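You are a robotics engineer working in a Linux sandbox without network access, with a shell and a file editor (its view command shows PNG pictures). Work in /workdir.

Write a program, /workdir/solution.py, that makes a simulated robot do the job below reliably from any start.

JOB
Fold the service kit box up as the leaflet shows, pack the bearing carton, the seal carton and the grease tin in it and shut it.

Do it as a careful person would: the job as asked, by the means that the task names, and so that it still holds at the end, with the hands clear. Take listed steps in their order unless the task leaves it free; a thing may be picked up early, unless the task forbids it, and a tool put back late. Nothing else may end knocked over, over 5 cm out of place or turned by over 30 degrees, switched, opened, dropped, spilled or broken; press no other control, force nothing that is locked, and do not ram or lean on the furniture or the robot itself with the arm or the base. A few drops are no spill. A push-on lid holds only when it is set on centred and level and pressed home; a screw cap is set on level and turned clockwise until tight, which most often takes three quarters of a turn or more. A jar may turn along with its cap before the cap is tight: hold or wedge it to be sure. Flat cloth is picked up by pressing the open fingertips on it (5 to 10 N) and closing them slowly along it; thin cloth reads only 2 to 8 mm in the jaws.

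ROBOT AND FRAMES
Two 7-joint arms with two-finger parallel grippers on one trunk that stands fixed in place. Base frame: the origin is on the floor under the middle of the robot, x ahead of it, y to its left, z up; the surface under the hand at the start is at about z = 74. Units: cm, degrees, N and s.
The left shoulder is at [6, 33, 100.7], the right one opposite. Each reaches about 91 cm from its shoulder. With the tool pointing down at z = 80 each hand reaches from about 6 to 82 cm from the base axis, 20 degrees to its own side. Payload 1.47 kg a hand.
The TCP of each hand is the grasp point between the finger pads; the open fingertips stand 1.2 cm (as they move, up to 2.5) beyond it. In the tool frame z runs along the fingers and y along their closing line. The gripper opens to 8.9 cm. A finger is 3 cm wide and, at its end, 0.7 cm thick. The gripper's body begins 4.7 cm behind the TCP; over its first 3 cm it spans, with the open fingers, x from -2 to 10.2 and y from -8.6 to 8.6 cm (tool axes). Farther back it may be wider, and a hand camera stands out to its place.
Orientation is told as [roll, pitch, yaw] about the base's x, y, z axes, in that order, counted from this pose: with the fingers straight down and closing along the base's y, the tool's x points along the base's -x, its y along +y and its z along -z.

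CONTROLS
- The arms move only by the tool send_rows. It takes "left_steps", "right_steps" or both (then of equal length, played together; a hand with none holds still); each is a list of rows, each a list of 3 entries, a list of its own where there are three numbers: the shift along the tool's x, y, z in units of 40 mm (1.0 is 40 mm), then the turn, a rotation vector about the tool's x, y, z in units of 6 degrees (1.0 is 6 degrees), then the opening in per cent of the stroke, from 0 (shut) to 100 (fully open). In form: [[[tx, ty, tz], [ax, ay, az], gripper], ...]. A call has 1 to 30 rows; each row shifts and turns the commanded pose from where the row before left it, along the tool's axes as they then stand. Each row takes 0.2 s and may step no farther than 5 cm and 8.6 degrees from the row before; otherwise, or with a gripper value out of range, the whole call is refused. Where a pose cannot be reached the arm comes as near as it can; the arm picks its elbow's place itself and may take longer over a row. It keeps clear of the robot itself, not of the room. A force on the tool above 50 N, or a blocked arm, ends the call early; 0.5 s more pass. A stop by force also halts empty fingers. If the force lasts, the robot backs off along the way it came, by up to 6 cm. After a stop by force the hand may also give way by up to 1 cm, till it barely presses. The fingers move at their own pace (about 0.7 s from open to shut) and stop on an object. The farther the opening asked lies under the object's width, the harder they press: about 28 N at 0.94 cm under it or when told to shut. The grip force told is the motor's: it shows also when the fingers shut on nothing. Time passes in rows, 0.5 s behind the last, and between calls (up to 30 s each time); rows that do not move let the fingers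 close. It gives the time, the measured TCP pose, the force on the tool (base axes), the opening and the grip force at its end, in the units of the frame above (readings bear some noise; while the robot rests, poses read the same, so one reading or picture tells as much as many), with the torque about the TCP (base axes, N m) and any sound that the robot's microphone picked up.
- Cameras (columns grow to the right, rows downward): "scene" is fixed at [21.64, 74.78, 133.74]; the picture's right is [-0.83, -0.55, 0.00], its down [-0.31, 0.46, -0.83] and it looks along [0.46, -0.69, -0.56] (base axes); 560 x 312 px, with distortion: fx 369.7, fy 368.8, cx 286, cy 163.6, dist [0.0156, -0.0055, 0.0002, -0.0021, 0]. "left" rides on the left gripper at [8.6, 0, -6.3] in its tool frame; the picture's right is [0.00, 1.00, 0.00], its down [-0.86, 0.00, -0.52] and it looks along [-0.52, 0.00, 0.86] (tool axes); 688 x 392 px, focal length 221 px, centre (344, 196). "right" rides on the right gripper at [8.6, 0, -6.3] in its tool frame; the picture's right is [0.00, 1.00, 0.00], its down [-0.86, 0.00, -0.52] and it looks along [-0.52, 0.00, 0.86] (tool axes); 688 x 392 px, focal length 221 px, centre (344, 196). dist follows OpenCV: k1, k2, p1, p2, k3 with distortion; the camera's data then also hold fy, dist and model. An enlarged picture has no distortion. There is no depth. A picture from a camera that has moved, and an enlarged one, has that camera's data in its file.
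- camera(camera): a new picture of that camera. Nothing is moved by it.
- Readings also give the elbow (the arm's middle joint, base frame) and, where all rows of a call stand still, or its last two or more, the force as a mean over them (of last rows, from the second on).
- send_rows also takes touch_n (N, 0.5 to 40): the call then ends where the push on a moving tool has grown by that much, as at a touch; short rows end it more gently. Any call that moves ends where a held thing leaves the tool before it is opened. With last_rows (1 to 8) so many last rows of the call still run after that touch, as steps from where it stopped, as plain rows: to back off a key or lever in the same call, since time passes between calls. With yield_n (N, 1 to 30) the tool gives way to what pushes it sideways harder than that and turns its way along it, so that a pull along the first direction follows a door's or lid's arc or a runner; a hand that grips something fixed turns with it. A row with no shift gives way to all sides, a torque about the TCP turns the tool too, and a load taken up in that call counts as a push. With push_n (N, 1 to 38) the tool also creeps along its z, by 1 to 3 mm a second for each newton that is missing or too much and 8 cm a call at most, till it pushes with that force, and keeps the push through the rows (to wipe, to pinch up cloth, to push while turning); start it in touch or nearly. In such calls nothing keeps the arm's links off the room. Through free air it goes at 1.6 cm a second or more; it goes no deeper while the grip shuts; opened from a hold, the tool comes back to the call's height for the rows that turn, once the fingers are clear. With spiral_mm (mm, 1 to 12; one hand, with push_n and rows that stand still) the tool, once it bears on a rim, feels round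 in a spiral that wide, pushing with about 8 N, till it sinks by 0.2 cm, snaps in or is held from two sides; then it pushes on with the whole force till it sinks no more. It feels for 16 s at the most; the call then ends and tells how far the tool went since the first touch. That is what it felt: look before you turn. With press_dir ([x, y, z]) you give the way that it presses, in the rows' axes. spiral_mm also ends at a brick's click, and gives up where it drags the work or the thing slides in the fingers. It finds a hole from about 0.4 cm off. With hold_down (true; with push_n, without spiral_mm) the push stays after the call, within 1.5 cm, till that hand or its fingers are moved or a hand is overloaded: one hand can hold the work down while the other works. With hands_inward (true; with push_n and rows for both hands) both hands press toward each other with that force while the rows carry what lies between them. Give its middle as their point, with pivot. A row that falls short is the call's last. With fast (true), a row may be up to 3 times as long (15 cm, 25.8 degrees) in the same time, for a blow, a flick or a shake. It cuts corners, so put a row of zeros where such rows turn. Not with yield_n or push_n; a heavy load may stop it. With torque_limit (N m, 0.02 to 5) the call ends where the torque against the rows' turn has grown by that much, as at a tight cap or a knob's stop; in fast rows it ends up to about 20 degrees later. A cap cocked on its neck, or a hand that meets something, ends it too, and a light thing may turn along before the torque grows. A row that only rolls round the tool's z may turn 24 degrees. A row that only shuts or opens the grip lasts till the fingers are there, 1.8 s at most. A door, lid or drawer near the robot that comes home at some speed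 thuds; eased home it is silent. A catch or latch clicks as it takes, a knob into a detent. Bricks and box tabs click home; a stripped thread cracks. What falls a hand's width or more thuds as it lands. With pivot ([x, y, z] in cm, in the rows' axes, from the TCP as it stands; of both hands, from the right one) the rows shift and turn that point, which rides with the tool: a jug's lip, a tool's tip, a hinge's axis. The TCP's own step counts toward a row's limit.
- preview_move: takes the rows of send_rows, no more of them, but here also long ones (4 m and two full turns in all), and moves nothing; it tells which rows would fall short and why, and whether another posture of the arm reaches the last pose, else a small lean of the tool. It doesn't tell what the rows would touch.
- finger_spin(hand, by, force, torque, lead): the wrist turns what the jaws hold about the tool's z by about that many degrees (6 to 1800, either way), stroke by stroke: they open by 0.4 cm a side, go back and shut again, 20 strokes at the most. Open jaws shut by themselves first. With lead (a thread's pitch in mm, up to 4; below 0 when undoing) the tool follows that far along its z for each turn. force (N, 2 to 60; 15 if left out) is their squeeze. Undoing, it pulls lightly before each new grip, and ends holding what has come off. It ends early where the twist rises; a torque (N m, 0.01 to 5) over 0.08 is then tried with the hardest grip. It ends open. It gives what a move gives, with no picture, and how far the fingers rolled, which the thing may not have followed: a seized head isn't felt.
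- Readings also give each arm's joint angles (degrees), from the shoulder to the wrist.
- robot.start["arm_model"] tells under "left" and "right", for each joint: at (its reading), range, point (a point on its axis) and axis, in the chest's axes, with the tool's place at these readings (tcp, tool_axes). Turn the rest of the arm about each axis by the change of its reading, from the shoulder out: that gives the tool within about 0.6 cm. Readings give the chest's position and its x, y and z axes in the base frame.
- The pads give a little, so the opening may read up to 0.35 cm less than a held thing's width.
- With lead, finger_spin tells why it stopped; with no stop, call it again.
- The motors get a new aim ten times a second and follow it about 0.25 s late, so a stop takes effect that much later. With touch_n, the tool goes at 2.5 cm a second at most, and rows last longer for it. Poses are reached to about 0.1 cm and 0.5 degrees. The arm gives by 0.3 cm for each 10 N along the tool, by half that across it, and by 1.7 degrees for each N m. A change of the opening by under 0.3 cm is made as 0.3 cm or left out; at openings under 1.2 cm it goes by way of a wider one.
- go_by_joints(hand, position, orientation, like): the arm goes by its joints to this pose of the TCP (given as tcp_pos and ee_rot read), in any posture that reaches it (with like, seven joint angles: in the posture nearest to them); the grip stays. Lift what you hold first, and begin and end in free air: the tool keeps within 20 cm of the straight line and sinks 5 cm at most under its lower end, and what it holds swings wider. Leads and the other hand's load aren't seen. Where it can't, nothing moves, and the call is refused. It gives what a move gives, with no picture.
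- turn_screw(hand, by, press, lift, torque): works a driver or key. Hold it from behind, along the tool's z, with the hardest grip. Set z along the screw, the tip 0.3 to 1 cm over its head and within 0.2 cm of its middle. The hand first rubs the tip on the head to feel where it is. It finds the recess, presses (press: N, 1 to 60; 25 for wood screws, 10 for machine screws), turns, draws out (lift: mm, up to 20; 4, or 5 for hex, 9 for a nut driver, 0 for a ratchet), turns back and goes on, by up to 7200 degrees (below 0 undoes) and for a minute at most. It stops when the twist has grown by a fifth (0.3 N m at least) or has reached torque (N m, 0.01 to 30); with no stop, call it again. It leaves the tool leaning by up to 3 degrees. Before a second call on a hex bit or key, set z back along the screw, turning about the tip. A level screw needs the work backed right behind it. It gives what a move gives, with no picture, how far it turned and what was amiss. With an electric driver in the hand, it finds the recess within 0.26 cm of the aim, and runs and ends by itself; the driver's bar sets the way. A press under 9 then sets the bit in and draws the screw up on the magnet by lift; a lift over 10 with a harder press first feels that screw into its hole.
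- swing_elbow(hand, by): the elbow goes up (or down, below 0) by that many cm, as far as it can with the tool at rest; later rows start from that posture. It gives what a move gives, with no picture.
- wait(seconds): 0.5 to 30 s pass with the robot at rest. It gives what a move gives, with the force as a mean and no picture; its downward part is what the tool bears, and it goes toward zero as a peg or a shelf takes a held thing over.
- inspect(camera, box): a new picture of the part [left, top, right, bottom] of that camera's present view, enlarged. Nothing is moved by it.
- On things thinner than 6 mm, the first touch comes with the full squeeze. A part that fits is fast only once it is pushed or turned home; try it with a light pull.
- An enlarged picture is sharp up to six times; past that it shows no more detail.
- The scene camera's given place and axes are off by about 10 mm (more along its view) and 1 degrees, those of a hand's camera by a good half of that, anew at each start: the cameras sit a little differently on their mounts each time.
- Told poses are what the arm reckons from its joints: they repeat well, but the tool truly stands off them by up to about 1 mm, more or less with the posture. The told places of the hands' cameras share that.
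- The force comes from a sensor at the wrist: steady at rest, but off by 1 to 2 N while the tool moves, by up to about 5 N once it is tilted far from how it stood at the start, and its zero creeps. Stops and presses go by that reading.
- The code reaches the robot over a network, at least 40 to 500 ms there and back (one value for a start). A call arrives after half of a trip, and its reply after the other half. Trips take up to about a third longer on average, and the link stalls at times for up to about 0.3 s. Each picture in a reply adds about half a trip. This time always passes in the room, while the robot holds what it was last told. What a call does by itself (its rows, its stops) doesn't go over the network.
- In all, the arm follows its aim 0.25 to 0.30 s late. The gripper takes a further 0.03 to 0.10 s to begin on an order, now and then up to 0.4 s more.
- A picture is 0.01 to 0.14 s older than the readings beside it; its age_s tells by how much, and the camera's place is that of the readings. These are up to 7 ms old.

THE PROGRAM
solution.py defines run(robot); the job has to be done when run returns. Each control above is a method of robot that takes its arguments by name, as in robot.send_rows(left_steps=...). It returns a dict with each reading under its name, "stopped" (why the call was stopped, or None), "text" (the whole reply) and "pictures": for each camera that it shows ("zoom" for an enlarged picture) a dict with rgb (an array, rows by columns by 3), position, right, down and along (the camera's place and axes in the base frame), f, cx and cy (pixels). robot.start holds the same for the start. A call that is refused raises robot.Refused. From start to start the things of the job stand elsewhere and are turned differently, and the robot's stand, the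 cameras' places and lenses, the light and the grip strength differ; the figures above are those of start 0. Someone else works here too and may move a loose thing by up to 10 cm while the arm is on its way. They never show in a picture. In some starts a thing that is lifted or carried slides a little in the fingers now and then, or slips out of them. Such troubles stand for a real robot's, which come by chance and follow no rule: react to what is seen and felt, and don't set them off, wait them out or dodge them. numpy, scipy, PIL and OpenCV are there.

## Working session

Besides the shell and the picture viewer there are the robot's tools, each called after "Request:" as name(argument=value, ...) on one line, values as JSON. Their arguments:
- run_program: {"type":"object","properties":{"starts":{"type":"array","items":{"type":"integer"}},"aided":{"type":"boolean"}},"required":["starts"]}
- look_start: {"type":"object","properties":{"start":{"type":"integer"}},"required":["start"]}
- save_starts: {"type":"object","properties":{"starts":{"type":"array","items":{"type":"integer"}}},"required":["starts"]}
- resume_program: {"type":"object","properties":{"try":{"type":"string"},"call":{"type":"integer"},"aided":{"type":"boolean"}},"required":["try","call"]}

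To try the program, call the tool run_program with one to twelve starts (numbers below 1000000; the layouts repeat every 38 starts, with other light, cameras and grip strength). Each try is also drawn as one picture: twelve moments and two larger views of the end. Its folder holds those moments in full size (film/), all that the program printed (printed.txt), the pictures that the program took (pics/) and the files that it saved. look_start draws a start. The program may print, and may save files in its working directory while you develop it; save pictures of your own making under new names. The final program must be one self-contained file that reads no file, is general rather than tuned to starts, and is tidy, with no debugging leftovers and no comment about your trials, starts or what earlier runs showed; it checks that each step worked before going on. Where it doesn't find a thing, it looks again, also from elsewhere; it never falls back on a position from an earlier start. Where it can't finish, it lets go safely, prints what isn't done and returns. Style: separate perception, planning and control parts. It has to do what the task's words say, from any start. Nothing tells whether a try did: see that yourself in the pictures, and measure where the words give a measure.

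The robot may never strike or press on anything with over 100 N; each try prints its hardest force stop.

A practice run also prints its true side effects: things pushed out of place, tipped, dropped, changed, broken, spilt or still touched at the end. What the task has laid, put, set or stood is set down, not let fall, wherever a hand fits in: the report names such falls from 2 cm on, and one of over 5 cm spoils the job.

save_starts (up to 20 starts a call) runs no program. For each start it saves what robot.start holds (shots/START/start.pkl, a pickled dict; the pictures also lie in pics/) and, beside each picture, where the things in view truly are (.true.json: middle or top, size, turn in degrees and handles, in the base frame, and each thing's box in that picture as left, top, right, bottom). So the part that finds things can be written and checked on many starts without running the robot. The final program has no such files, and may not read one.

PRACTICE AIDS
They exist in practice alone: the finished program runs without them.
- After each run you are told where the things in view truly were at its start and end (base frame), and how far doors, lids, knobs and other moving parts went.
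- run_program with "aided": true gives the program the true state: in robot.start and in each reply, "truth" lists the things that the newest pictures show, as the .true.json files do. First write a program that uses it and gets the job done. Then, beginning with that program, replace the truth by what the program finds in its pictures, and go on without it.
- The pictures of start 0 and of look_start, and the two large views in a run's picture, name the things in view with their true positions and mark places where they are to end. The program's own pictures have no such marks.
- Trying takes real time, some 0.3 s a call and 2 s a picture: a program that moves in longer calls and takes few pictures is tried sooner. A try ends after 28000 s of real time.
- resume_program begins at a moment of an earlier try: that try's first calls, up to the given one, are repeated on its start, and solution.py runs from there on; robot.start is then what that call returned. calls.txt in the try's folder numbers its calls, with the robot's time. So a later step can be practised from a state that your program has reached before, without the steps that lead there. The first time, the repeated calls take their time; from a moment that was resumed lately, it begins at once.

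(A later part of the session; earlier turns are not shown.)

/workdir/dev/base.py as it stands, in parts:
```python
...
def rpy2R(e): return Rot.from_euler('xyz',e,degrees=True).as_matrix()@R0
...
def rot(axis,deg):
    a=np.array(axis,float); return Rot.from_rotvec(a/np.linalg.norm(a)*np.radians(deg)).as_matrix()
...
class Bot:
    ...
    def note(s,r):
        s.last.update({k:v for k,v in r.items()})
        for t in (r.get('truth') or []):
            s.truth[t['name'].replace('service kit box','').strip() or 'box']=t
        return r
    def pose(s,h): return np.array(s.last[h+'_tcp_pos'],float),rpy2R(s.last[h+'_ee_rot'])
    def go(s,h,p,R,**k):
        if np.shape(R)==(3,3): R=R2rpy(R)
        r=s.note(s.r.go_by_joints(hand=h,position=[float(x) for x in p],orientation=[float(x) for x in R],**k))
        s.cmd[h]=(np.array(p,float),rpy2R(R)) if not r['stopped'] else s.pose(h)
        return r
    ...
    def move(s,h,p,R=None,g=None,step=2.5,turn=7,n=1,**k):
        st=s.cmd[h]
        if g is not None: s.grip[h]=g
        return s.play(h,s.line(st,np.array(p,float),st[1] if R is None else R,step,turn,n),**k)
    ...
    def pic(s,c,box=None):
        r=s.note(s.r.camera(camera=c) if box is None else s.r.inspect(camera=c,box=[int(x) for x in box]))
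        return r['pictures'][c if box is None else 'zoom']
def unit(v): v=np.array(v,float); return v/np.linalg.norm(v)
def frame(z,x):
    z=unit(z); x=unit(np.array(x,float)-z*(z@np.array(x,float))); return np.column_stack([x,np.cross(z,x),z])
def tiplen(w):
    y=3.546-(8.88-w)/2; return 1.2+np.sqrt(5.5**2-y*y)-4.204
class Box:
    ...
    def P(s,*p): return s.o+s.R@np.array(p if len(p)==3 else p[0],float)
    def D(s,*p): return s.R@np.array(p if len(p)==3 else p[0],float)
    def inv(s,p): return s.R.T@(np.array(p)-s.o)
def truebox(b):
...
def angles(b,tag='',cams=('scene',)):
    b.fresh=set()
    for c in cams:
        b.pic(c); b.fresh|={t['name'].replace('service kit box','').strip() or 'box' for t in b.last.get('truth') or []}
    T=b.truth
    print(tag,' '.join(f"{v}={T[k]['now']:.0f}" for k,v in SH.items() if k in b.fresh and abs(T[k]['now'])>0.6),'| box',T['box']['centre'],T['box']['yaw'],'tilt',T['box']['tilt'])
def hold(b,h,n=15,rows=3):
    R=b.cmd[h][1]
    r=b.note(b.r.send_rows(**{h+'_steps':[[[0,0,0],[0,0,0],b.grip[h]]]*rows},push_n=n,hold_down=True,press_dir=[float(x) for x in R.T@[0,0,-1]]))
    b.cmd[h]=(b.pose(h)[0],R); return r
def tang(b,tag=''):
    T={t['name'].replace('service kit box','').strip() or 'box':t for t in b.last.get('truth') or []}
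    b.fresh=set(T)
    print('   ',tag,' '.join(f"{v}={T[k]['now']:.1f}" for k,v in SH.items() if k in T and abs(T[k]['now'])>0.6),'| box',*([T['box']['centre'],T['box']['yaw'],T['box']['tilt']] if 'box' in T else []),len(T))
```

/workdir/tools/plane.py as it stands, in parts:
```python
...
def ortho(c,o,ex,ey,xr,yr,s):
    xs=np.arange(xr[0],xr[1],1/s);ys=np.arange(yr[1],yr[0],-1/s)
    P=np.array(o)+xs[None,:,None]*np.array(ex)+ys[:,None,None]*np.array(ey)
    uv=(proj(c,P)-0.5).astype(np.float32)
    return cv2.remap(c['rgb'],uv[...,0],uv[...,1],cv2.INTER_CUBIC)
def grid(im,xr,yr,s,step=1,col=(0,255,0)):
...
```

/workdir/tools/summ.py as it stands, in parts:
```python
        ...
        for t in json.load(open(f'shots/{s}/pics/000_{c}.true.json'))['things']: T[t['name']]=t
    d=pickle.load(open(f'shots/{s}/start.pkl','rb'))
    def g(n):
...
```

Request:
run_program(starts=[0], aided=true)

```text
start 0: the program ran to its end; ended at 49 s after 30 calls; force stops 0; side effects: kit box is still touched; picture: runs/015_start0/film.png
truly, at the start (base frame, cm): service kit box middle [62.7, -1.0, 74.1], turned -16.0 degrees; bearing carton middle [73.8, -20.1, 74.8], turned -1.0 degrees; service kit box inside top [62.7, -0.9, 74.3], turned -16.0 degrees; seal carton middle [60.1, -33.5, 74.8], turned -165.0 degrees; grease tin middle [65.6, 46.7, 74.9], turned -20.0 degrees; service kit box inner wall middle [58.6, -14.9, 74.1], turned to 0.0 degrees (shut 90.0, open 0.0); service kit box left front ear middle [49.2, -7.7, 74.1], turned to 0.0 degrees (shut 90.0, open 0.0); service kit box wall top middle [59.2, -12.8, 74.1], turned to 0.0 degrees (shut 90.0, open 0.0); service kit box front wall middle [59.8, -10.7, 74.1], turned to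 -0.0 degrees (shut 90.0, open 0.0); service kit box left back ear middle [54.9, 11.7, 74.1], turned to 0.0 degrees (shut 90.0, open 0.0); service kit box left lid wing middle [58.6, 20.9, 74.1], turned to 0.0 degrees (shut 90.0, open 0.0); service kit box right front ear middle [70.4, -13.9, 74.1], turned to 0.0 degrees (shut 90.0, open 0.0); service kit box left side middle [52.1, 2.1, 74.1], turned to 0.0 degrees (shut 90.0, open 0.0); service kit box lid middle [68.2, 17.8, 74.1], turned to 0.0 degrees (shut 90.0, open 0.0); service kit box back wall middle [65.5, 8.6, 74.1], turned to -0.0 degrees (shut 90.0, open 0.0); service kit box lid flap middle [70.8, 26.5, 74.1], turned to 0.0 degrees (shut 90.0, open 0.0)
truly, at the end (base frame, cm): service kit box middle [64.0, -1.4, 74.1], turned -16.0 degrees; bearing carton middle [73.8, -20.1, 74.8], turned -1.0 degrees; service kit box inside top [64.0, -1.2, 74.3], turned -16.0 degrees; seal carton middle [60.1, -33.5, 74.8], turned -165.0 degrees; grease tin middle [65.6, 46.7, 74.9], turned -20.0 degrees; service kit box left side middle [53.3, 1.6, 74.2], turned to 0.2 degrees (shut 90.0, open 0.0); service kit box back wall middle [66.7, 8.3, 74.2], turned to 0.1 degrees (shut 90.0, open 0.0); service kit box left front ear middle [50.6, -8.2, 74.2], turned to 0.0 degrees (shut 90.0, open 0.0); service kit box right back ear middle [77.3, 5.3, 74.2], turned to 0.3 degrees (shut 90.0, open 0.0); service kit box right side middle [74.6, -4.3, 74.2], turned to 0.1 degrees (shut 90.0, open 0.0); service kit box left back ear middle [56.0, 11.2, 74.2], turned to 0.1 degrees (shut 90.0, open 0.0); service kit box front wall middle [61.3, -11.1, 74.2], turned to 0.0 degrees (shut 90.0, open 0.0); service kit box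 lid middle [69.2, 17.5, 74.2], turned to -0.1 degrees (shut 90.0, open 0.0); service kit box wall top middle [60.7, -13.2, 74.2], turned to -0.0 degrees (shut 90.0, open 0.0); service kit box right lid wing middle [79.1, 15.1, 74.2], turned to 0.0 degrees (shut 90.0, open 0.0); service kit box inner wall middle [60.1, -15.3, 74.2], turned to -0.0 degrees (shut 90.0, open 0.0)
truly, parts that move: service kit box inner wall turns from 90 (shut) to 0 (open) degrees: 0 at the start, 0 to 0 on the way, -0 at the end; service kit box left front ear turns from 90 (shut) to 0 (open) degrees: 0 at the start, 0 to 0 on the way, 0 at the end; service kit box wall top turns from 90 (shut) to 0 (open) degrees: 0 at the start, 0 to 0 on the way, -0 at the end; service kit box front wall turns from 90 (shut) to 0 (open) degrees: -0 at the start, -0 to -0 on the way, 0 at the end; service kit box left back ear turns from 90 (shut) to 0 (open) degrees: 0 at the start, 0 to 0.1 on the way, 0.1 at the end; service kit box left lid wing turns from 90 (shut) to 0 (open) degrees: 0 at the start, 0 to 0 on the way, 0 at the end; service kit box right front ear turns from 90 (shut) to 0 (open) degrees: 0 at the start, 0 to 0 on the way, 0 at the end; service kit box left side turns from 90 (shut) to 0 (open) degrees: 0 at the start, 0 to 12.9 on the way, 0.2 at the end
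start  | box [62.7, -1.0, 74.1] -16.0 tilt 0
[62.69200879 -1.01745029 74.        ] -16.474441886680534
tilt 2  | box [63.2, -1.2, 74.1] -16.0 tilt 0
   u -13.48 z 0.08 Fu -0.2 Fz 0.6 [0.0] 6.0 [-11.   1.  34.]
   u -12.18 z 0.05 Fu -12.9 Fz 5.5 [-0.0] 6.28 [-2.  2. 33.]
   u -12.16 z 0.10 Fu -11.7 Fz 1.3 [0.6] 6.2 [-1.  1. 34.]
   u -12.18 z 0.21 Fu -2.2 Fz -0.4 [1.8] 6.04 [-1.  1. 34.]
   u -12.03 z 0.68 Fu -10.4 Fz -1.8 [9.6] 6.16 [-0.  1. 33.]
   u -11.93 z 0.91 Fu -9.8 Fz -2.7 [12.9] 6.16 [ 0.  1. 33.]
   u -11.19 z 1.60 Fu 0.3 Fz 0.5 [0.2] 6.0 [ 0.  2. 33.]
      | box [64.0, -1.4, 74.1] -16.0 0 16
   u -9.74 z 2.23 Fu 0.0 Fz 0.0 [0.2] 6.0 [ 0.  1. 33.]
   u -9.28 z 2.25 Fu 0.1 Fz 0.2 [0.2] 6.0 [ 0.  1. 33.]
   u -8.72 z 2.27 Fu 0.0 Fz -0.1 [0.2] 6.0 [ 0.  1. 33.]
   u -8.25 z 2.29 Fu 0.2 Fz 0.1 [0.2] 6.0 [ 0.  1. 33.]
   u -8.66 z 2.24 Fu 0.1 Fz 0.3 [0.2] 6.0 [ 0.  1. 33.]
   u -9.16 z 2.26 Fu 0.2 Fz 0.2 [0.2] 6.0 [ 0.  1. 33.]
   u -9.68 z 2.31 Fu 0.2 Fz 0.3 [0.2] 6.0 [ 0.  1. 33.]
   u -10.14 z 2.28 Fu 0.2 Fz 0.3 [0.2] 6.0 [ 0.  1. 33.]
   u -10.70 z 2.23 Fu -0.1 Fz 0.2 [0.2] 6.0 [ 0.  1. 33.]
   u -11.16 z 2.27 Fu 0.3 Fz 0.3 [0.2] 6.0 [ 0.  1. 33.]
   u -11.91 z 2.28 Fu 0.0 Fz 0.5 [0.2] 6.0 [-0.  1. 34.]
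      | box [64.0, -1.4, 74.1] -16.0 0 16
```

```bash
cd /workdir; cat > tools/top.py <<'E'
import sys,pickle; sys.path.insert(0,'tools')
from plane import *
out=[]
ss=[int(a) for a in sys.argv[1:]]
for s in ss:
    d=pickle.load(open(f'shots/{s}/start.pkl','rb'))
    xr=(-60,60);yr=(15,100)
    a=ortho(d['pictures']['left'],[0,0,74],[0,-1,0],[1,0,0],xr,yr,3.4)
    b=ortho(d['pictures']['right'],[0,0,74],[0,-1,0],[1,0,0],xr,yr,3.4)
    m=a.shape[1]//2; a[:,m:]=b[:,m:]
    a=grid(a,xr,yr,3.4,10); cv2.putText(a,str(s),(200,280),0,.6,(255,255,0),2)
    out.append(a)
while len(out)%4: out.append(out[0]*0)
cv2.imwrite('v/a.png',np.vstack([np.hstack(out[i:i+4]) for i in range(0,len(out),4)])[:,:,::-1])
E
python3 tools/top.py 0 1 3 4 8 10 13 15 16 19 23 24 26 28 35 36
```

```text
(no output)
```

View /workdir/v/a.png

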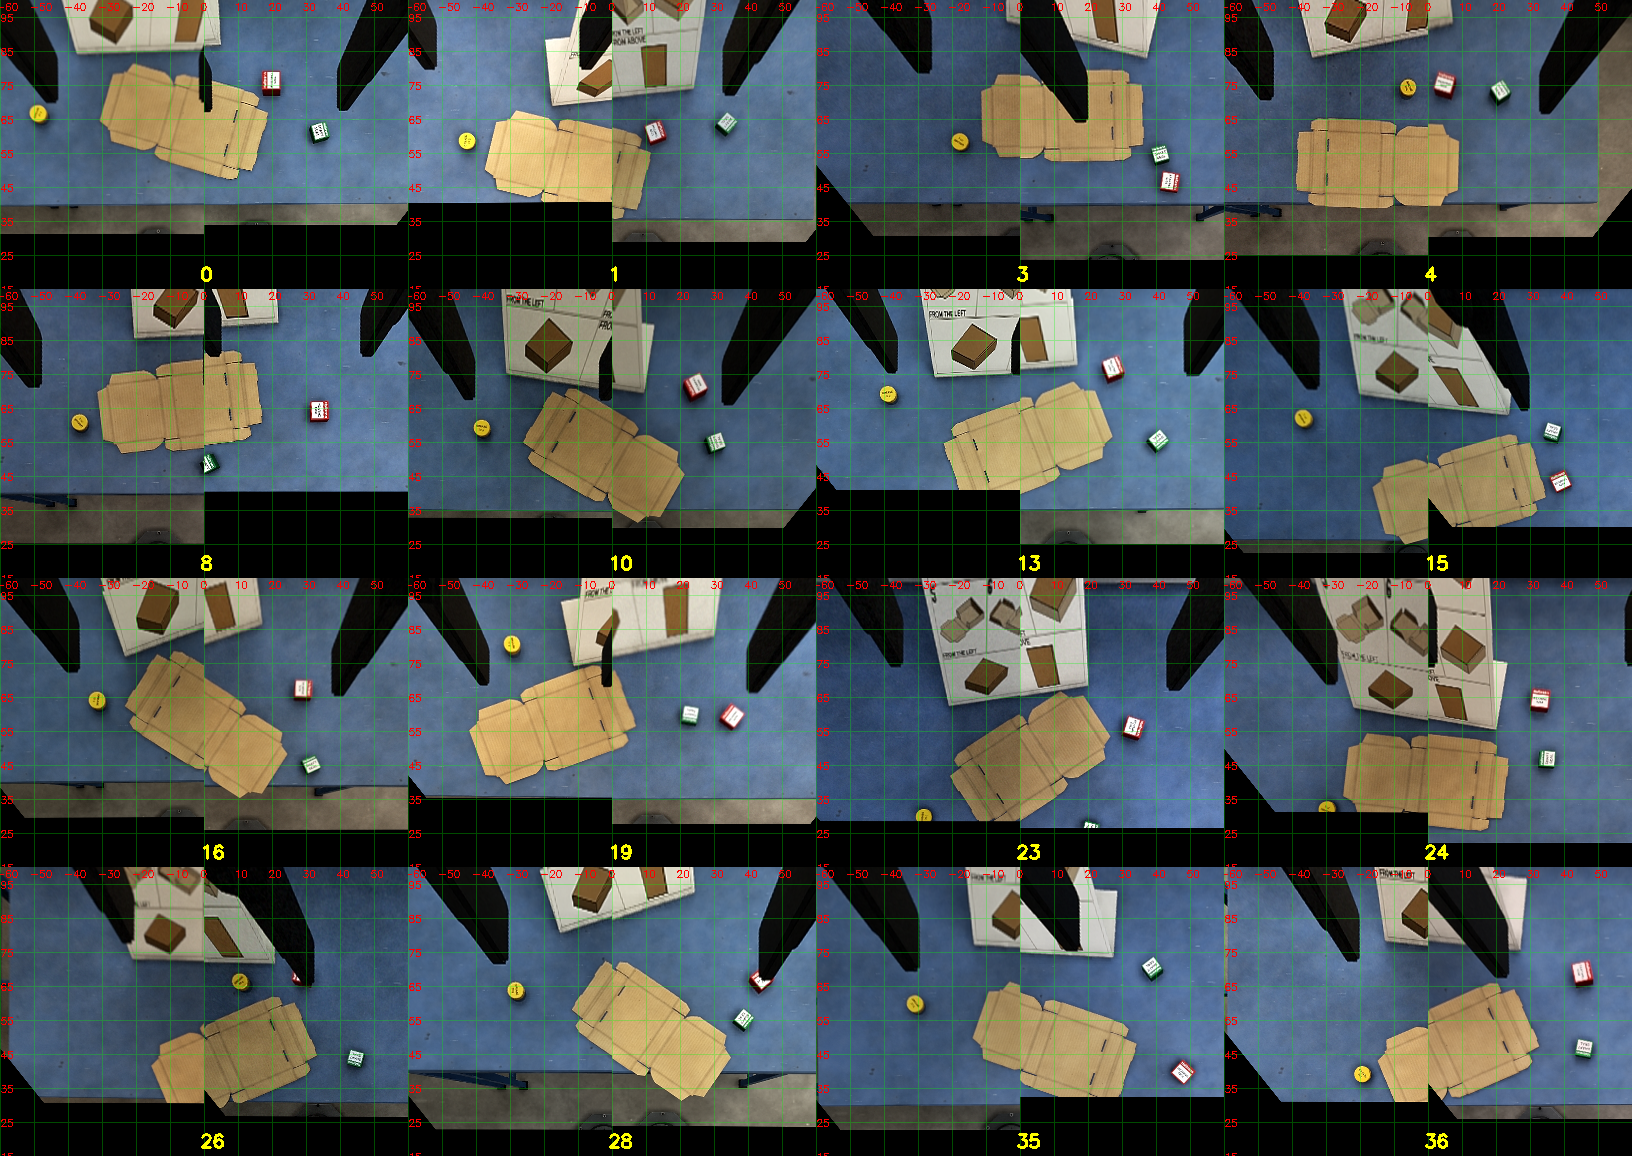

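```bash
cd /workdir; cat > dev/e3.py <<'E'
def run(robot):
    b=Bot(robot)
    angles(b,'start',('scene','left'))
    B=truebox(b); print(B.o,B.yaw)
    b.go('left',[42,35,100],[0,0,90])
    RL=frame([0,0.35,-1],[0,-1,0])
    b.go('right',B.P(-3,5,12),RL); r=b.move('right',B.P(-3,5,0.3+1.0)-RL[:,2]*2.42,g=0,n=6)
    b.move('right',B.P(-3,5,-0.5)-RL[:,2]*2.42,step=0.3,touch_n=4)
    hold(b,'right',30,6)
    h='left'
    def ori(t): return B.R@frame([-np.sin(np.radians(t)),0,-np.cos(np.radians(t))],[0,-1,0])
    RR=ori(35); sy=np.sign(RR[:,1]@B.D(1,0,0))
    w=3; g=w/8.88*100; off=np.array([0,sy*w/2,tiplen(w)-1.2])
    def at(u,z,R): return B.P(u,-2,z)-R@off
    def tipnow():
        p,R=b.pose(h); t=B.inv(p+R@off); F=B.R.T@b.last[h+'_contact_force']
        a=[x['now'] for x in b.last['truth'] if x['name'].endswith('right side')]
        th=np.radians(a[0] if a else 0)
        print('   u %.2f z %.2f Fu %.1f Fz %.1f perp %.1f'%(t[0],t[2],F[0],F[2],F[0]*np.sin(th)-F[2]*np.cos(th)),a,b.last[h+'_width']); return t,F
    b.go(h,at(16,8,RR),RR)
    angles(b,'',(h,)); B=truebox(b); b.move(h,at(15,-0.5,RR),g=g,n=6); b.move(h,at(13.2,-0.1,RR)); tipnow()
    for a in [5,10,15,20,25,30,35,40,50,60,50,40,30]:
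        b.move(h,at(9.15+3.8*np.cos(np.radians(a)),0.15+3.8*np.sin(np.radians(a)),RR),n=2); tipnow()
    b.pic(h); tang(b)
    for a in [60,70,80,90,100,110,120,130,120,110,100,90,80]:
        R=ori(35); A=np.radians(a)
        if a==60: off[2]=tiplen(w)
        R=ori(max(35,0) if a<100 else 35)
        b.move(h,at(9.15+3.2*np.cos(A)+.15*np.sin(A),0.15+3.2*np.sin(A)-.15*np.cos(A),R),R,n=2); tipnow()
    b.pic(h); b.note(robot.wait(seconds=10)); tang(b); b.note(robot.wait(seconds=30)); tang(b)
E
cat dev/base.py dev/e3.py > solution.py
```

```text
(no output)
```

Request:
run_program(starts=[4], aided=true)

```text
start 4: the program ran to its end; ended at 96 s after 41 calls; force stops 0; side effects: kit box is still touched; kit box right side is still touched; picture: runs/016_start4/film.png
truly, at the start (base frame, cm): service kit box middle [51.9, 21.7, 74.1], turned 178.0 degrees; bearing carton middle [73.1, -5.1, 74.8], turned -107.0 degrees; service kit box inside top [51.9, 21.5, 74.3], turned 178.0 degrees; seal carton middle [71.2, -20.7, 74.8], turned -147.0 degrees; grease tin middle [73.3, 5.9, 74.9], turned -154.0 degrees; service kit box lid flap middle [51.0, -7.0, 74.1], turned to 0.0 degrees (shut 90.0, open 0.0); service kit box right lid wing middle [41.1, 2.2, 74.1], turned to 0.0 degrees (shut 90.0, open 0.0); service kit box lid middle [51.3, 2.1, 74.1], turned to 0.0 degrees (shut 90.0, open 0.0); service kit box left lid wing middle [61.4, 1.5, 74.1], turned to 0.0 degrees (shut 90.0, open 0.0); service kit box right side middle [40.9, 22.1, 74.1], turned to 0.0 degrees (shut 90.0, open 0.0); service kit box right back ear middle [40.6, 12.1, 74.1], turned to 0.0 degrees (shut 90.0, open 0.0); service kit box back wall middle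 [51.6, 11.6, 74.1], turned to -0.0 degrees (shut 90.0, open 0.0); service kit box right front ear middle [41.3, 32.2, 74.1], turned to 0.0 degrees (shut 90.0, open 0.0); service kit box front wall middle [52.3, 31.8, 74.1], turned to -0.0 degrees (shut 90.0, open 0.0); service kit box left back ear middle [62.6, 11.3, 74.1], turned to 0.0 degrees (shut 90.0, open 0.0); service kit box wall top middle [52.4, 34.0, 74.1], turned to 0.0 degrees (shut 90.0, open 0.0)
truly, at the end (base frame, cm): service kit box middle [53.0, 22.3, 74.1], turned 177.0 degrees; bearing carton middle [73.1, -5.1, 74.8], turned -107.0 degrees; service kit box inside top [53.0, 22.2, 74.3], turned 177.0 degrees; grease tin middle [73.3, 5.9, 74.9], turned -154.0 degrees; service kit box right side middle [43.1, 22.8, 75.9], turned to 68.5 degrees (shut 90.0, open 0.0); service kit box back wall middle [52.5, 12.3, 74.2], turned to 0.0 degrees (shut 90.0, open 0.0); service kit box left back ear middle [63.5, 11.8, 74.2], turned to 0.3 degrees (shut 90.0, open 0.0); service kit box right front ear middle [43.6, 33.0, 75.9], turned to 0.0 degrees (shut 90.0, open 0.0); service kit box left side middle [64.0, 21.8, 74.2], turned to 0.0 degrees (shut 90.0, open 0.0); service kit box right back ear middle [42.7, 12.8, 75.9], turned to 0.0 degrees (shut 90.0, open 0.0); service kit box lid middle [52.0, 2.7, 74.2], turned to -0.0 degrees (shut 90.0, open 0.0); service kit box front wall middle [53.5, 32.4, 74.2], turned to -0.0 degrees (shut 90.0, open 0.0); service kit box left lid wing middle [62.1, 2.0, 74.2], turned to 0.0 degrees (shut 90.0, open 0.0); service kit box wall top middle [53.6, 34.7, 74.2], turned to -0.0 degrees (shut 90.0, open 0.0); service kit box inner wall middle [53.7,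 36.8, 74.2], turned to -0.0 degrees (shut 90.0, open 0.0); service kit box left front ear middle [64.5, 32.0, 74.2], turned to 0.0 degrees (shut 90.0, open 0.0)
truly, parts that move: service kit box lid flap turns from 90 (shut) to 0 (open) degrees: 0 at the start, 0 to 0 on the way, 0 at the end; service kit box right lid wing turns from 90 (shut) to 0 (open) degrees: 0 at the start, 0 to 0 on the way, 0 at the end; service kit box lid turns from 90 (shut) to 0 (open) degrees: 0 at the start, -0.1 to 0 on the way, -0 at the end; service kit box left lid wing turns from 90 (shut) to 0 (open) degrees: 0 at the start, 0 to 0 on the way, 0 at the end; service kit box right side turns from 90 (shut) to 0 (open) degrees: 0 at the start, 0 to 117.2 on the way, 68.5 at the end; service kit box right back ear turns from 90 (shut) to 0 (open) degrees: 0 at the start, 0 to 0 on the way, 0 at the end; service kit box back wall turns from 90 (shut) to 0 (open) degrees: -0 at the start, -0 to 0.1 on the way, 0 at the end; service kit box right front ear turns from 90 (shut) to 0 (open) degrees: 0 at the start, 0 to 0 on the way, 0 at the end
start  | box [51.9, 21.7, 74.1] 178.0 tilt 0
[51.9283812  21.69805881 74.        ] 178.06321146682635
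  | box [52.4, 22.1, 74.1] 178.0 tilt 0
   u 13.22 z -0.12 Fu -0.0 Fz 0.0 perp -0.0 [0.0] 2.99
   u 13.08 z 0.46 Fu 2.6 Fz -1.4 perp 1.5 [1.8] 3.04
   u 13.07 z 0.76 Fu 2.9 Fz -2.5 perp 2.8 [5.9] 3.04
   u 13.06 z 1.00 Fu 4.1 Fz -3.3 perp 3.8 [8.1] 3.07
   u 12.96 z 1.27 Fu 3.4 Fz -4.0 perp 4.6 [11.6] 3.07
   u 12.83 z 1.54 Fu 3.6 Fz -5.0 perp 5.8 [15.7] 3.07
   u 12.69 z 1.91 Fu 3.9 Fz -4.9 perp 6.0 [21.3] 3.07
   u 12.54 z 2.18 Fu 4.9 Fz -4.3 perp 6.0 [25.7] 3.12
   u 12.38 z 2.47 Fu 4.4 Fz -3.9 perp 5.6 [30.5] 3.07
   u 12.02 z 2.95 Fu 7.8 Fz -1.1 perp 5.8 [39.1] 3.12
   u 11.39 z 3.36 Fu 5.5 Fz -1.9 perp 5.5 [50.9] 3.07
   u 11.71 z 2.99 Fu 2.7 Fz -1.3 perp 2.8 [43.9] 3.04
   u 12.10 z 2.56 Fu 0.8 Fz -1.3 perp 1.5 [34.9] 2.99
   u 12.51 z 2.02 Fu 0.2 Fz 0.0 perp 0.1 [24.6] 2.99
     RS=24.6 | box [52.8, 22.3, 74.1] 178.0 0 16
   u 11.06 z 2.68 Fu 3.7 Fz -2.9 perp 4.7 [48.9] 3.07
   u 10.63 z 3.04 Fu 5.7 Fz -0.6 perp 5.1 [56.9] 3.07
   u 10.10 z 3.26 Fu 5.2 Fz -0.9 perp 5.1 [65.7] 3.07
   u 9.51 z 3.37 Fu 5.6 Fz 0.9 perp 5.2 [74.8] 3.07
   u 8.92 z 3.37 Fu 5.0 Fz 0.0 perp 5.0 [84.7] 3.07
   u 8.30 z 3.31 Fu 4.8 Fz 3.3 perp 5.1 [95.2] 3.04
   u 7.80 z 3.12 Fu 4.6 Fz 3.7 perp 5.4 [105.3] 3.04
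   u 7.22 z 2.88 Fu 3.5 Fz 4.1 perp 5.0 [117.2] 2.99
   u 7.70 z 3.06 Fu 2.8 Fz 1.9 perp 3.2 [107.3] 3.04
   u 8.23 z 3.22 Fu 2.4 Fz -0.2 perp 2.3 [97.1] 3.04
   u 8.78 z 3.26 Fu 1.5 Fz -0.6 perp 1.5 [87.0] 3.04
   u 9.29 z 3.37 Fu 1.4 Fz 0.3 perp 1.3 [78.7] 2.99
   u 9.88 z 3.29 Fu 0.4 Fz 0.5 perp 0.2 [69.2] 2.99
     RS=68.5 | box [53.0, 22.3, 74.1] 177.0 0 16
     RS=68.5 | box [53.0, 22.3, 74.1] 177.0 0 16
```

```bash
cd /workdir; cat > dev/e4.py <<'E'
def run(robot):
    b=Bot(robot)
    angles(b,'start',('scene','left'))
    B=truebox(b)
    h='right'
    b.move(h,[47,-22,85],g=0,n=6)
    for ax,t in (('y',0),('y',-10),('y',-20),('y',-40),('x',10),('x',25),('x',40)):
        R=rpy2R([0,t,0] if ax=='y' else [t,0,0]); T=np.radians(abs(t))
        tip=np.array([48,-22,74.0]); e=(1.5 if ax=='y' else .65)*np.sin(T)
        b.move(h,tip+[0,0,e+1.5]-R[:,2]*2.42,R); b.move(h,tip+[0,0,e+.5]-R[:,2]*2.42,R)
        b.move(h,tip+[0,0,e-.6]-R[:,2]*2.42,R,step=0.1,touch_n=2.5)
        p,Q=b.pose(h); print(ax,t,'centre z %.2f box model %.2f'%((p+Q[:,2]*2.42)[2]-74,e),b.last[h+'_contact_force'])
        b.move(h,tip+[0,0,e+1.5]-R[:,2]*2.42,R)
    R=rpy2R([0,0,0])
    b.move(h,[48,-22,84],R); b.move(h,B.P(0,3,5),R)
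    b.move(h,B.P(0,3,2.42),step=0.2,touch_n=2)
    for n,d in ((4,[-3,0,0]),(4,[0,-3,0]),(10,[-3,0,0]),(10,[0,3,0])):
        r=b.move(h,b.cmd[h][0]+d,step=0.3,push_n=n); print(n,d,b.last[h+'_tcp_pos'],b.last[h+'_contact_force']); b.cmd[h]=(b.pose(h)[0],R); tang(b)
E
cat dev/base.py dev/e4.py > solution.py
```

```text
(no output)
```

Request:
run_program(starts=[0], aided=true)

```text
start 0: the program ran to its end; ended at 55 s after 38 calls; force stops 0; side effects: kit box front is still touched; picture: runs/017_start0/film.png
truly, at the start (base frame, cm): service kit box middle [62.7, -1.0, 74.1], turned -16.0 degrees; bearing carton middle [73.8, -20.1, 74.8], turned -1.0 degrees; service kit box inside top [62.7, -0.9, 74.3], turned -16.0 degrees; seal carton middle [60.1, -33.5, 74.8], turned -165.0 degrees; grease tin middle [65.6, 46.7, 74.9], turned -20.0 degrees; service kit box inner wall middle [58.6, -14.9, 74.1], turned to 0.0 degrees (shut 90.0, open 0.0); service kit box left front ear middle [49.2, -7.7, 74.1], turned to 0.0 degrees (shut 90.0, open 0.0); service kit box wall top middle [59.2, -12.8, 74.1], turned to 0.0 degrees (shut 90.0, open 0.0); service kit box front wall middle [59.8, -10.7, 74.1], turned to -0.0 degrees (shut 90.0, open 0.0); service kit box left back ear middle [54.9, 11.7, 74.1], turned to 0.0 degrees (shut 90.0, open 0.0); service kit box left lid wing middle [58.6, 20.9, 74.1], turned to 0.0 degrees (shut 90.0, open 0.0); service kit box right front ear middle [70.4, -13.9, 74.1], turned to 0.0 degrees (shut 90.0, open 0.0); service kit box left side middle [52.1, 2.1, 74.1], turned to 0.0 degrees (shut 90.0, open 0.0); service kit box lid middle [68.2, 17.8, 74.1], turned to 0.0 degrees (shut 90.0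, open 0.0); service kit box back wall middle [65.5, 8.6, 74.1], turned to -0.0 degrees (shut 90.0, open 0.0); service kit box lid flap middle [70.8, 26.5, 74.1], turned to 0.0 degrees (shut 90.0, open 0.0)
truly, at the end (base frame, cm): service kit box middle [59.9, -0.9, 74.2], turned -16.0 degrees; bearing carton middle [73.8, -20.1, 74.8], turned 0.0 degrees; service kit box inside top [60.0, -0.7, 74.3], turned -16.0 degrees; seal carton middle [60.1, -33.5, 74.8], turned -165.0 degrees; grease tin middle [65.6, 46.7, 74.9], turned -20.0 degrees; service kit box left front ear middle [46.5, -7.5, 74.2], turned to 0.0 degrees (shut 90.0, open 0.0); service kit box front wall middle [57.1, -10.6, 74.1], turned to -0.0 degrees (shut 90.0, open 0.0); service kit box wall top middle [56.5, -12.7, 74.1], turned to 0.0 degrees (shut 90.0, open 0.0); service kit box inner wall middle [55.9, -14.8, 74.2], turned to 0.0 degrees (shut 90.0, open 0.0); service kit box left side middle [49.3, 2.2, 74.2], turned to 0.0 degrees (shut 90.0, open 0.0); service kit box right front ear middle [67.7, -13.8, 74.2], turned to 0.0 degrees (shut 90.0, open 0.0); service kit box right side middle [70.6, -4.0, 74.2], turned to 0.0 degrees (shut 90.0, open 0.0); service kit box left back ear middle [52.2, 11.8, 74.2], turned to 0.0 degrees (shut 90.0, open 0.0); service kit box back wall middle [62.8, 8.8, 74.2], turned to -0.0 degrees (shut 90.0, open 0.0); service kit box right back ear middle [73.4, 5.6, 74.2], turned to 0.0 degrees (shut 90.0, open 0.0); service kit box left lid wing middle [55.9, 21.0, 74.2], turned to 0.0 degrees (shut 90.0, open 0.0)
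truly, parts that move: service kit box inner wall turns from 90 (shut) to 0 (open) degrees: 0 at the start, 0 to 0 on the way, 0 at the end; service kit box left front ear turns from 90 (shut) to 0 (open) degrees: 0 at the start, 0 to 0 on the way, 0 at the end; service kit box wall top turns from 90 (shut) to 0 (open) degrees: 0 at the start, 0 to 0 on the way, 0 at the end; service kit box front wall turns from 90 (shut) to 0 (open) degrees: -0 at the start, -0 to -0 on the way, -0 at the end; service kit box left back ear turns from 90 (shut) to 0 (open) degrees: 0 at the start, 0 to 0 on the way, 0 at the end; service kit box left lid wing turns from 90 (shut) to 0 (open) degrees: 0 at the start, 0 to 0 on the way, 0 at the end; service kit box right front ear turns from 90 (shut) to 0 (open) degrees: 0 at the start, 0 to 0 on the way, 0 at the end; service kit box left side turns from 90 (shut) to 0 (open) degrees: 0 at the start, 0 to 0 on the way, 0 at the end
start  | box [62.7, -1.0, 74.1] -16.0 tilt 0
y 0 centre z 0.02 box model 0.00 [0.0, 0.0, 0.4]
y -10 centre z 0.30 box model 0.26 [0.3, 0.1, 0.3]
y -20 centre z 0.53 box model 0.51 [0.2, 0.2, 0.1]
y -40 centre z 0.96 box model 0.96 [-0.1, 0.1, 0.6]
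x 10 centre z 0.09 box model 0.11 [-0.1, -0.1, 0.5]
x 25 centre z 0.21 box model 0.27 [0.0, -0.2, 0.4]
x 40 centre z 0.33 box model 0.42 [0.2, -0.2, 0.4]
4 [-3, 0, 0] [54.38, -7.56, 76.73] [0.4, 0.0, 0.4]
      | box [62.7, -1.0, 74.2] -16.0 0 16
4 [0, -3, 0] [54.39, -10.53, 76.73] [0.3, 1.4, 4.1]
      | box [62.5, -3.1, 74.2] -15.0 0 16
10 [-3, 0, 0] [51.71, -10.65, 76.71] [3.9, -0.3, 10.5]
      | box [60.1, -3.4, 74.2] -16.0 0 16
10 [0, 3, 0] [51.55, -7.9, 76.71] [-0.6, -3.7, 11.4]
      | box [59.9, -0.9, 74.2] -16.0 0 16
```

```bash
cd /workdir; cat > dev/e2.py <<'E'
def run(robot):
    b=Bot(robot)
    angles(b,'start',('scene','left'))
    B=truebox(b)
    b.move('right',[44,-30,97])
    RL=B.R@frame([0,-0.3,-1],[0,1,0])
    b.go('left',B.P(1,6,12),RL); r=b.move('left',B.P(1,6,0.3+1.0)-RL[:,2]*2.42,g=0,n=6)
    b.move('left',B.P(1,6,-0.5)-RL[:,2]*2.42,step=0.3,touch_n=4)
    hold(b,'left',25,6)
    w=6; g=w/8.88*100; h='right'
    n=B.D(1,0,0); up=np.array([0,0,1.]); e=np.cross(up,n)
    def ori(al,be,ps):
        a=np.radians(al)
        return rot(up,ps)@rot(n,be)@frame(n*np.sin(a)-up*np.cos(a),-e)
    R=ori(4,0,0); sy=np.sign(R[:,1]@-n)
    def corner(k): return np.array([-k*1.5,sy*w/2,tiplen(w)])   # k=+1: toward +e
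    def pose(pt,R,off): return (pt-R@off,R)
    def tipnow(tag=''):
        p,R=b.pose(h); F=B.R.T@b.last['right_contact_force']
        a=[x['now'] for x in b.last['truth'] if x['name'].endswith('left side')]
        print(tag,'P1',B.inv(p+R@corner(1)).round(2),'P2',B.inv(p+R@corner(-1)).round(2),'F',F.round(1),a,b.last['right_width'],b.last['stopped'] or '')
    R=ori(4,0,-6)
    b.go(h,B.P(-15,-6,12),R)
    angles(b,'',(h,)); B=truebox(b)
    v=-3
    b.move(h,*pose(B.P(-13.4,v,1.0),R,corner(1)),g=g,n=6)
    b.move(h,*pose(B.P(-13.4,v,-.5),R,corner(1)),step=0.15,touch_n=3); tipnow('table')
    z0=B.inv(b.cmd[h][0]+R@corner(1))[2]
    pre=0.7
    b.move(h,*pose(B.P(-12.95+pre,v,z0),R,corner(1)),step=0.2); tipnow('edge')
    for be in (5,10,14):
        R=ori(4,be,-6); b.move(h,*pose(B.P(-12.95+pre,v,z0+3*np.sin(np.radians(be))),R,corner(1))); tipnow('roll')
    z1=z0+3*np.sin(np.radians(14))
    for al,ps in ((4,0),(8,6),(15,10),(22,10)):
        R=ori(al,14,ps); b.move(h,*pose(B.P(-12.95+pre,v,z1-0.73*0),R,corner(1)) if ps<=0 else pose(P2,R,corner(-1)+[0,0,-0.45])); tipnow('yaw')
        if ps<=0: P2=b.cmd[h][0]+R@(corner(-1)+[0,0,-0.45])
    b.pic(h)
    c=B.inv(P2); print(c)
    for a in np.radians([10,15,20,25,30,40,50,60]):
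        b.move(h,*pose(B.P(-9.15-3.8*np.cos(a)+0.5,c[1],3.8*np.sin(a)+0.2),R,corner(-1)+[0,0,-0.45]),n=2); tipnow('arc')
    tang(b)
E
cat dev/base.py dev/e2.py > solution.py
```

```text
(no output)
```

Request:
run_program(starts=[0], aided=true)

```text
start 0: the program ran to its end; ended at 38 s after 28 calls; force stops 0; side effects: kit box is still touched; picture: runs/018_start0/film.png
truly, at the start (base frame, cm): service kit box middle [62.7, -1.0, 74.1], turned -16.0 degrees; bearing carton middle [73.8, -20.1, 74.8], turned -1.0 degrees; service kit box inside top [62.7, -0.9, 74.3], turned -16.0 degrees; seal carton middle [60.1, -33.5, 74.8], turned -165.0 degrees; grease tin middle [65.6, 46.7, 74.9], turned -20.0 degrees; service kit box inner wall middle [58.6, -14.9, 74.1], turned to 0.0 degrees (shut 90.0, open 0.0); service kit box left front ear middle [49.2, -7.7, 74.1], turned to 0.0 degrees (shut 90.0, open 0.0); service kit box wall top middle [59.2, -12.8, 74.1], turned to 0.0 degrees (shut 90.0, open 0.0); service kit box front wall middle [59.8, -10.7, 74.1], turned to -0.0 degrees (shut 90.0, open 0.0); service kit box left back ear middle [54.9, 11.7, 74.1], turned to 0.0 degrees (shut 90.0, open 0.0); service kit box left lid wing middle [58.6, 20.9, 74.1], turned to 0.0 degrees (shut 90.0, open 0.0); service kit box right front ear middle [70.4, -13.9, 74.1], turned to 0.0 degrees (shut 90.0, open 0.0); service kit box left side middle [52.1, 2.1, 74.1], turned to 0.0 degrees (shut 90.0, open 0.0); service kit box lid middle [68.2, 17.8, 74.1], turned to 0.0 degrees (shut 90.0, open 0.0); service kit box back wall middle [65.5, 8.6, 74.1], turned to -0.0 degrees (shut 90.0, open 0.0); service kit box lid flap middle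 [70.8, 26.5, 74.1], turned to 0.0 degrees (shut 90.0, open 0.0)
truly, at the end (base frame, cm): service kit box middle [63.5, -1.3, 74.1], turned -16.0 degrees; bearing carton middle [73.8, -20.1, 74.8], turned -1.0 degrees; service kit box inside top [63.5, -1.2, 74.3], turned -16.0 degrees; seal carton middle [60.1, -33.5, 74.8], turned -165.0 degrees; grease tin middle [65.6, 46.7, 74.9], turned -20.0 degrees; service kit box back wall middle [66.2, 8.4, 74.2], turned to 0.0 degrees (shut 90.0, open 0.0); service kit box left side middle [52.8, 1.7, 74.2], turned to 0.8 degrees (shut 90.0, open 0.0); service kit box left front ear middle [50.1, -8.1, 74.2], turned to -0.0 degrees (shut 90.0, open 0.0); service kit box right back ear middle [76.8, 5.3, 74.2], turned to 0.3 degrees (shut 90.0, open 0.0); service kit box front wall middle [60.7, -11.0, 74.2], turned to -0.0 degrees (shut 90.0, open 0.0); service kit box right side middle [74.1, -4.3, 74.2], turned to 0.0 degrees (shut 90.0, open 0.0); service kit box left back ear middle [55.6, 11.3, 74.2], turned to 0.0 degrees (shut 90.0, open 0.0); service kit box lid middle [68.8, 17.6, 74.2], turned to -0.0 degrees (shut 90.0, open 0.0); service kit box wall top middle [60.1, -13.2, 74.2], turned to -0.0 degrees (shut 90.0, open 0.0); service kit box inner wall middle [59.5, -15.3, 74.2], turned to -0.0 degrees (shut 90.0, open 0.0); service kit box right lid wing middle [78.7, 15.1, 74.2], turned to 0.0 degrees (shut 90.0, open 0.0)
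truly, parts that move: service kit box inner wall turns from 90 (shut) to 0 (open) degrees: 0 at the start, 0 to 0 on the way, -0 at the end; service kit box left front ear turns from 90 (shut) to 0 (open) degrees: 0 at the start, 0 to 0 on the way, -0 at the end; service kit box wall top turns from 90 (shut) to 0 (open) degrees: 0 at the start, 0 to 0 on the way, -0 at the end; service kit box front wall turns from 90 (shut) to 0 (open) degrees: -0 at the start, -0 to -0 on the way, -0 at the end; service kit box left back ear turns from 90 (shut) to 0 (open) degrees: 0 at the start, 0 to 0 on the way, 0 at the end; service kit box left lid wing turns from 90 (shut) to 0 (open) degrees: 0 at the start, 0 to 0 on the way, 0 at the end; service kit box right front ear turns from 90 (shut) to 0 (open) degrees: 0 at the start, 0 to 0 on the way, 0 at the end; service kit box left side turns from 90 (shut) to 0 (open) degrees: 0 at the start, 0 to 3.7 on the way, 0.8 at the end
start  | box [62.7, -1.0, 74.1] -16.0 tilt 0
  | box [63.1, -1.2, 74.1] -16.0 tilt 0
table P1 [-13.5   -3.06   0.07] P2 [-13.81  -6.05   0.08] F [0.4 0.1 0. ] [0.0] 6.0 stopped in row 9 (right hand): the force on the tool changed by as much as was asked; the commanded pose now lies on the row's line, as far along as the tool got
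edge P1 [-12.64  -2.98   0.03] P2 [-12.93  -5.97   0.04] F [-5.9 -1.6  1.9] [-0.0] 6.12 
roll P1 [-12.57  -2.99   0.31] P2 [-12.87  -5.97   0.05] F [-4.  -0.1  0.6] [3.7] 6.08 
roll P1 [-12.35  -3.04   0.6 ] P2 [-12.66  -5.98   0.08] F [-1.1  0.7  0.4] [0.0] 6.0 
roll P1 [-12.29  -3.07   0.82] P2 [-12.6   -5.97   0.09] F [ 0.2 -0.2  0.2] [0.0] 6.0 
yaw P1 [-12.51  -2.98   0.79] P2 [-12.5   -5.9    0.06] F [-5.3 -1.4  3.2] [-0.0] 6.08 
yaw P1 [-12.75  -3.02   0.8 ] P2 [-12.44  -5.91   0.07] F [-2.9 -0.5  0.9] [0.1] 6.04 
yaw P1 [-12.91  -3.03   0.85] P2 [-12.41  -5.9    0.12] F [-4.  -2.1  3.1] [0.8] 6.08 
yaw P1 [-12.86  -3.04   0.93] P2 [-12.34  -5.91   0.21] F [-3.7 -0.9  3. ] [1.4] 6.08 
[-12.28250538  -6.01947505   0.50453591]
arc P1 [-12.75  -3.07   1.19] P2 [-12.24  -5.93   0.47] F [-0.4  0.2  0.2] [1.1] 6.0 
arc P1 [-12.69  -3.11   1.51] P2 [-12.17  -5.98   0.79] F [0. 0. 0.] [0.9] 6.0 
arc P1 [-12.64  -3.07   1.82] P2 [-12.12  -5.94   1.1 ] F [0.  0.  0.2] [0.9] 6.0 
arc P1 [-12.51  -3.14   2.11] P2 [-12.    -6.01   1.39] F [0.1 0.  0.2] [0.9] 6.0 
arc P1 [-12.41  -3.07   2.43] P2 [-11.89  -5.94   1.71] F [-0.2  0.   0.2] [0.8] 6.0 
arc P1 [-11.99  -3.07   2.94] P2 [-11.48  -5.94   2.22] F [ 0.  -0.1  0.2] [0.8] 6.0 
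arc P1 [-11.49  -3.11   3.4 ] P2 [-10.97  -5.98   2.68] F [-0.1  0.2  0.3] [0.8] 6.0 
arc P1 [-10.97  -3.02   3.78] P2 [-10.46  -5.89   3.06] F [0.1 0.  0.4] [0.8] 6.0 
     LS=0.8 | box [63.5, -1.3, 74.1] -16.0 0 16
```

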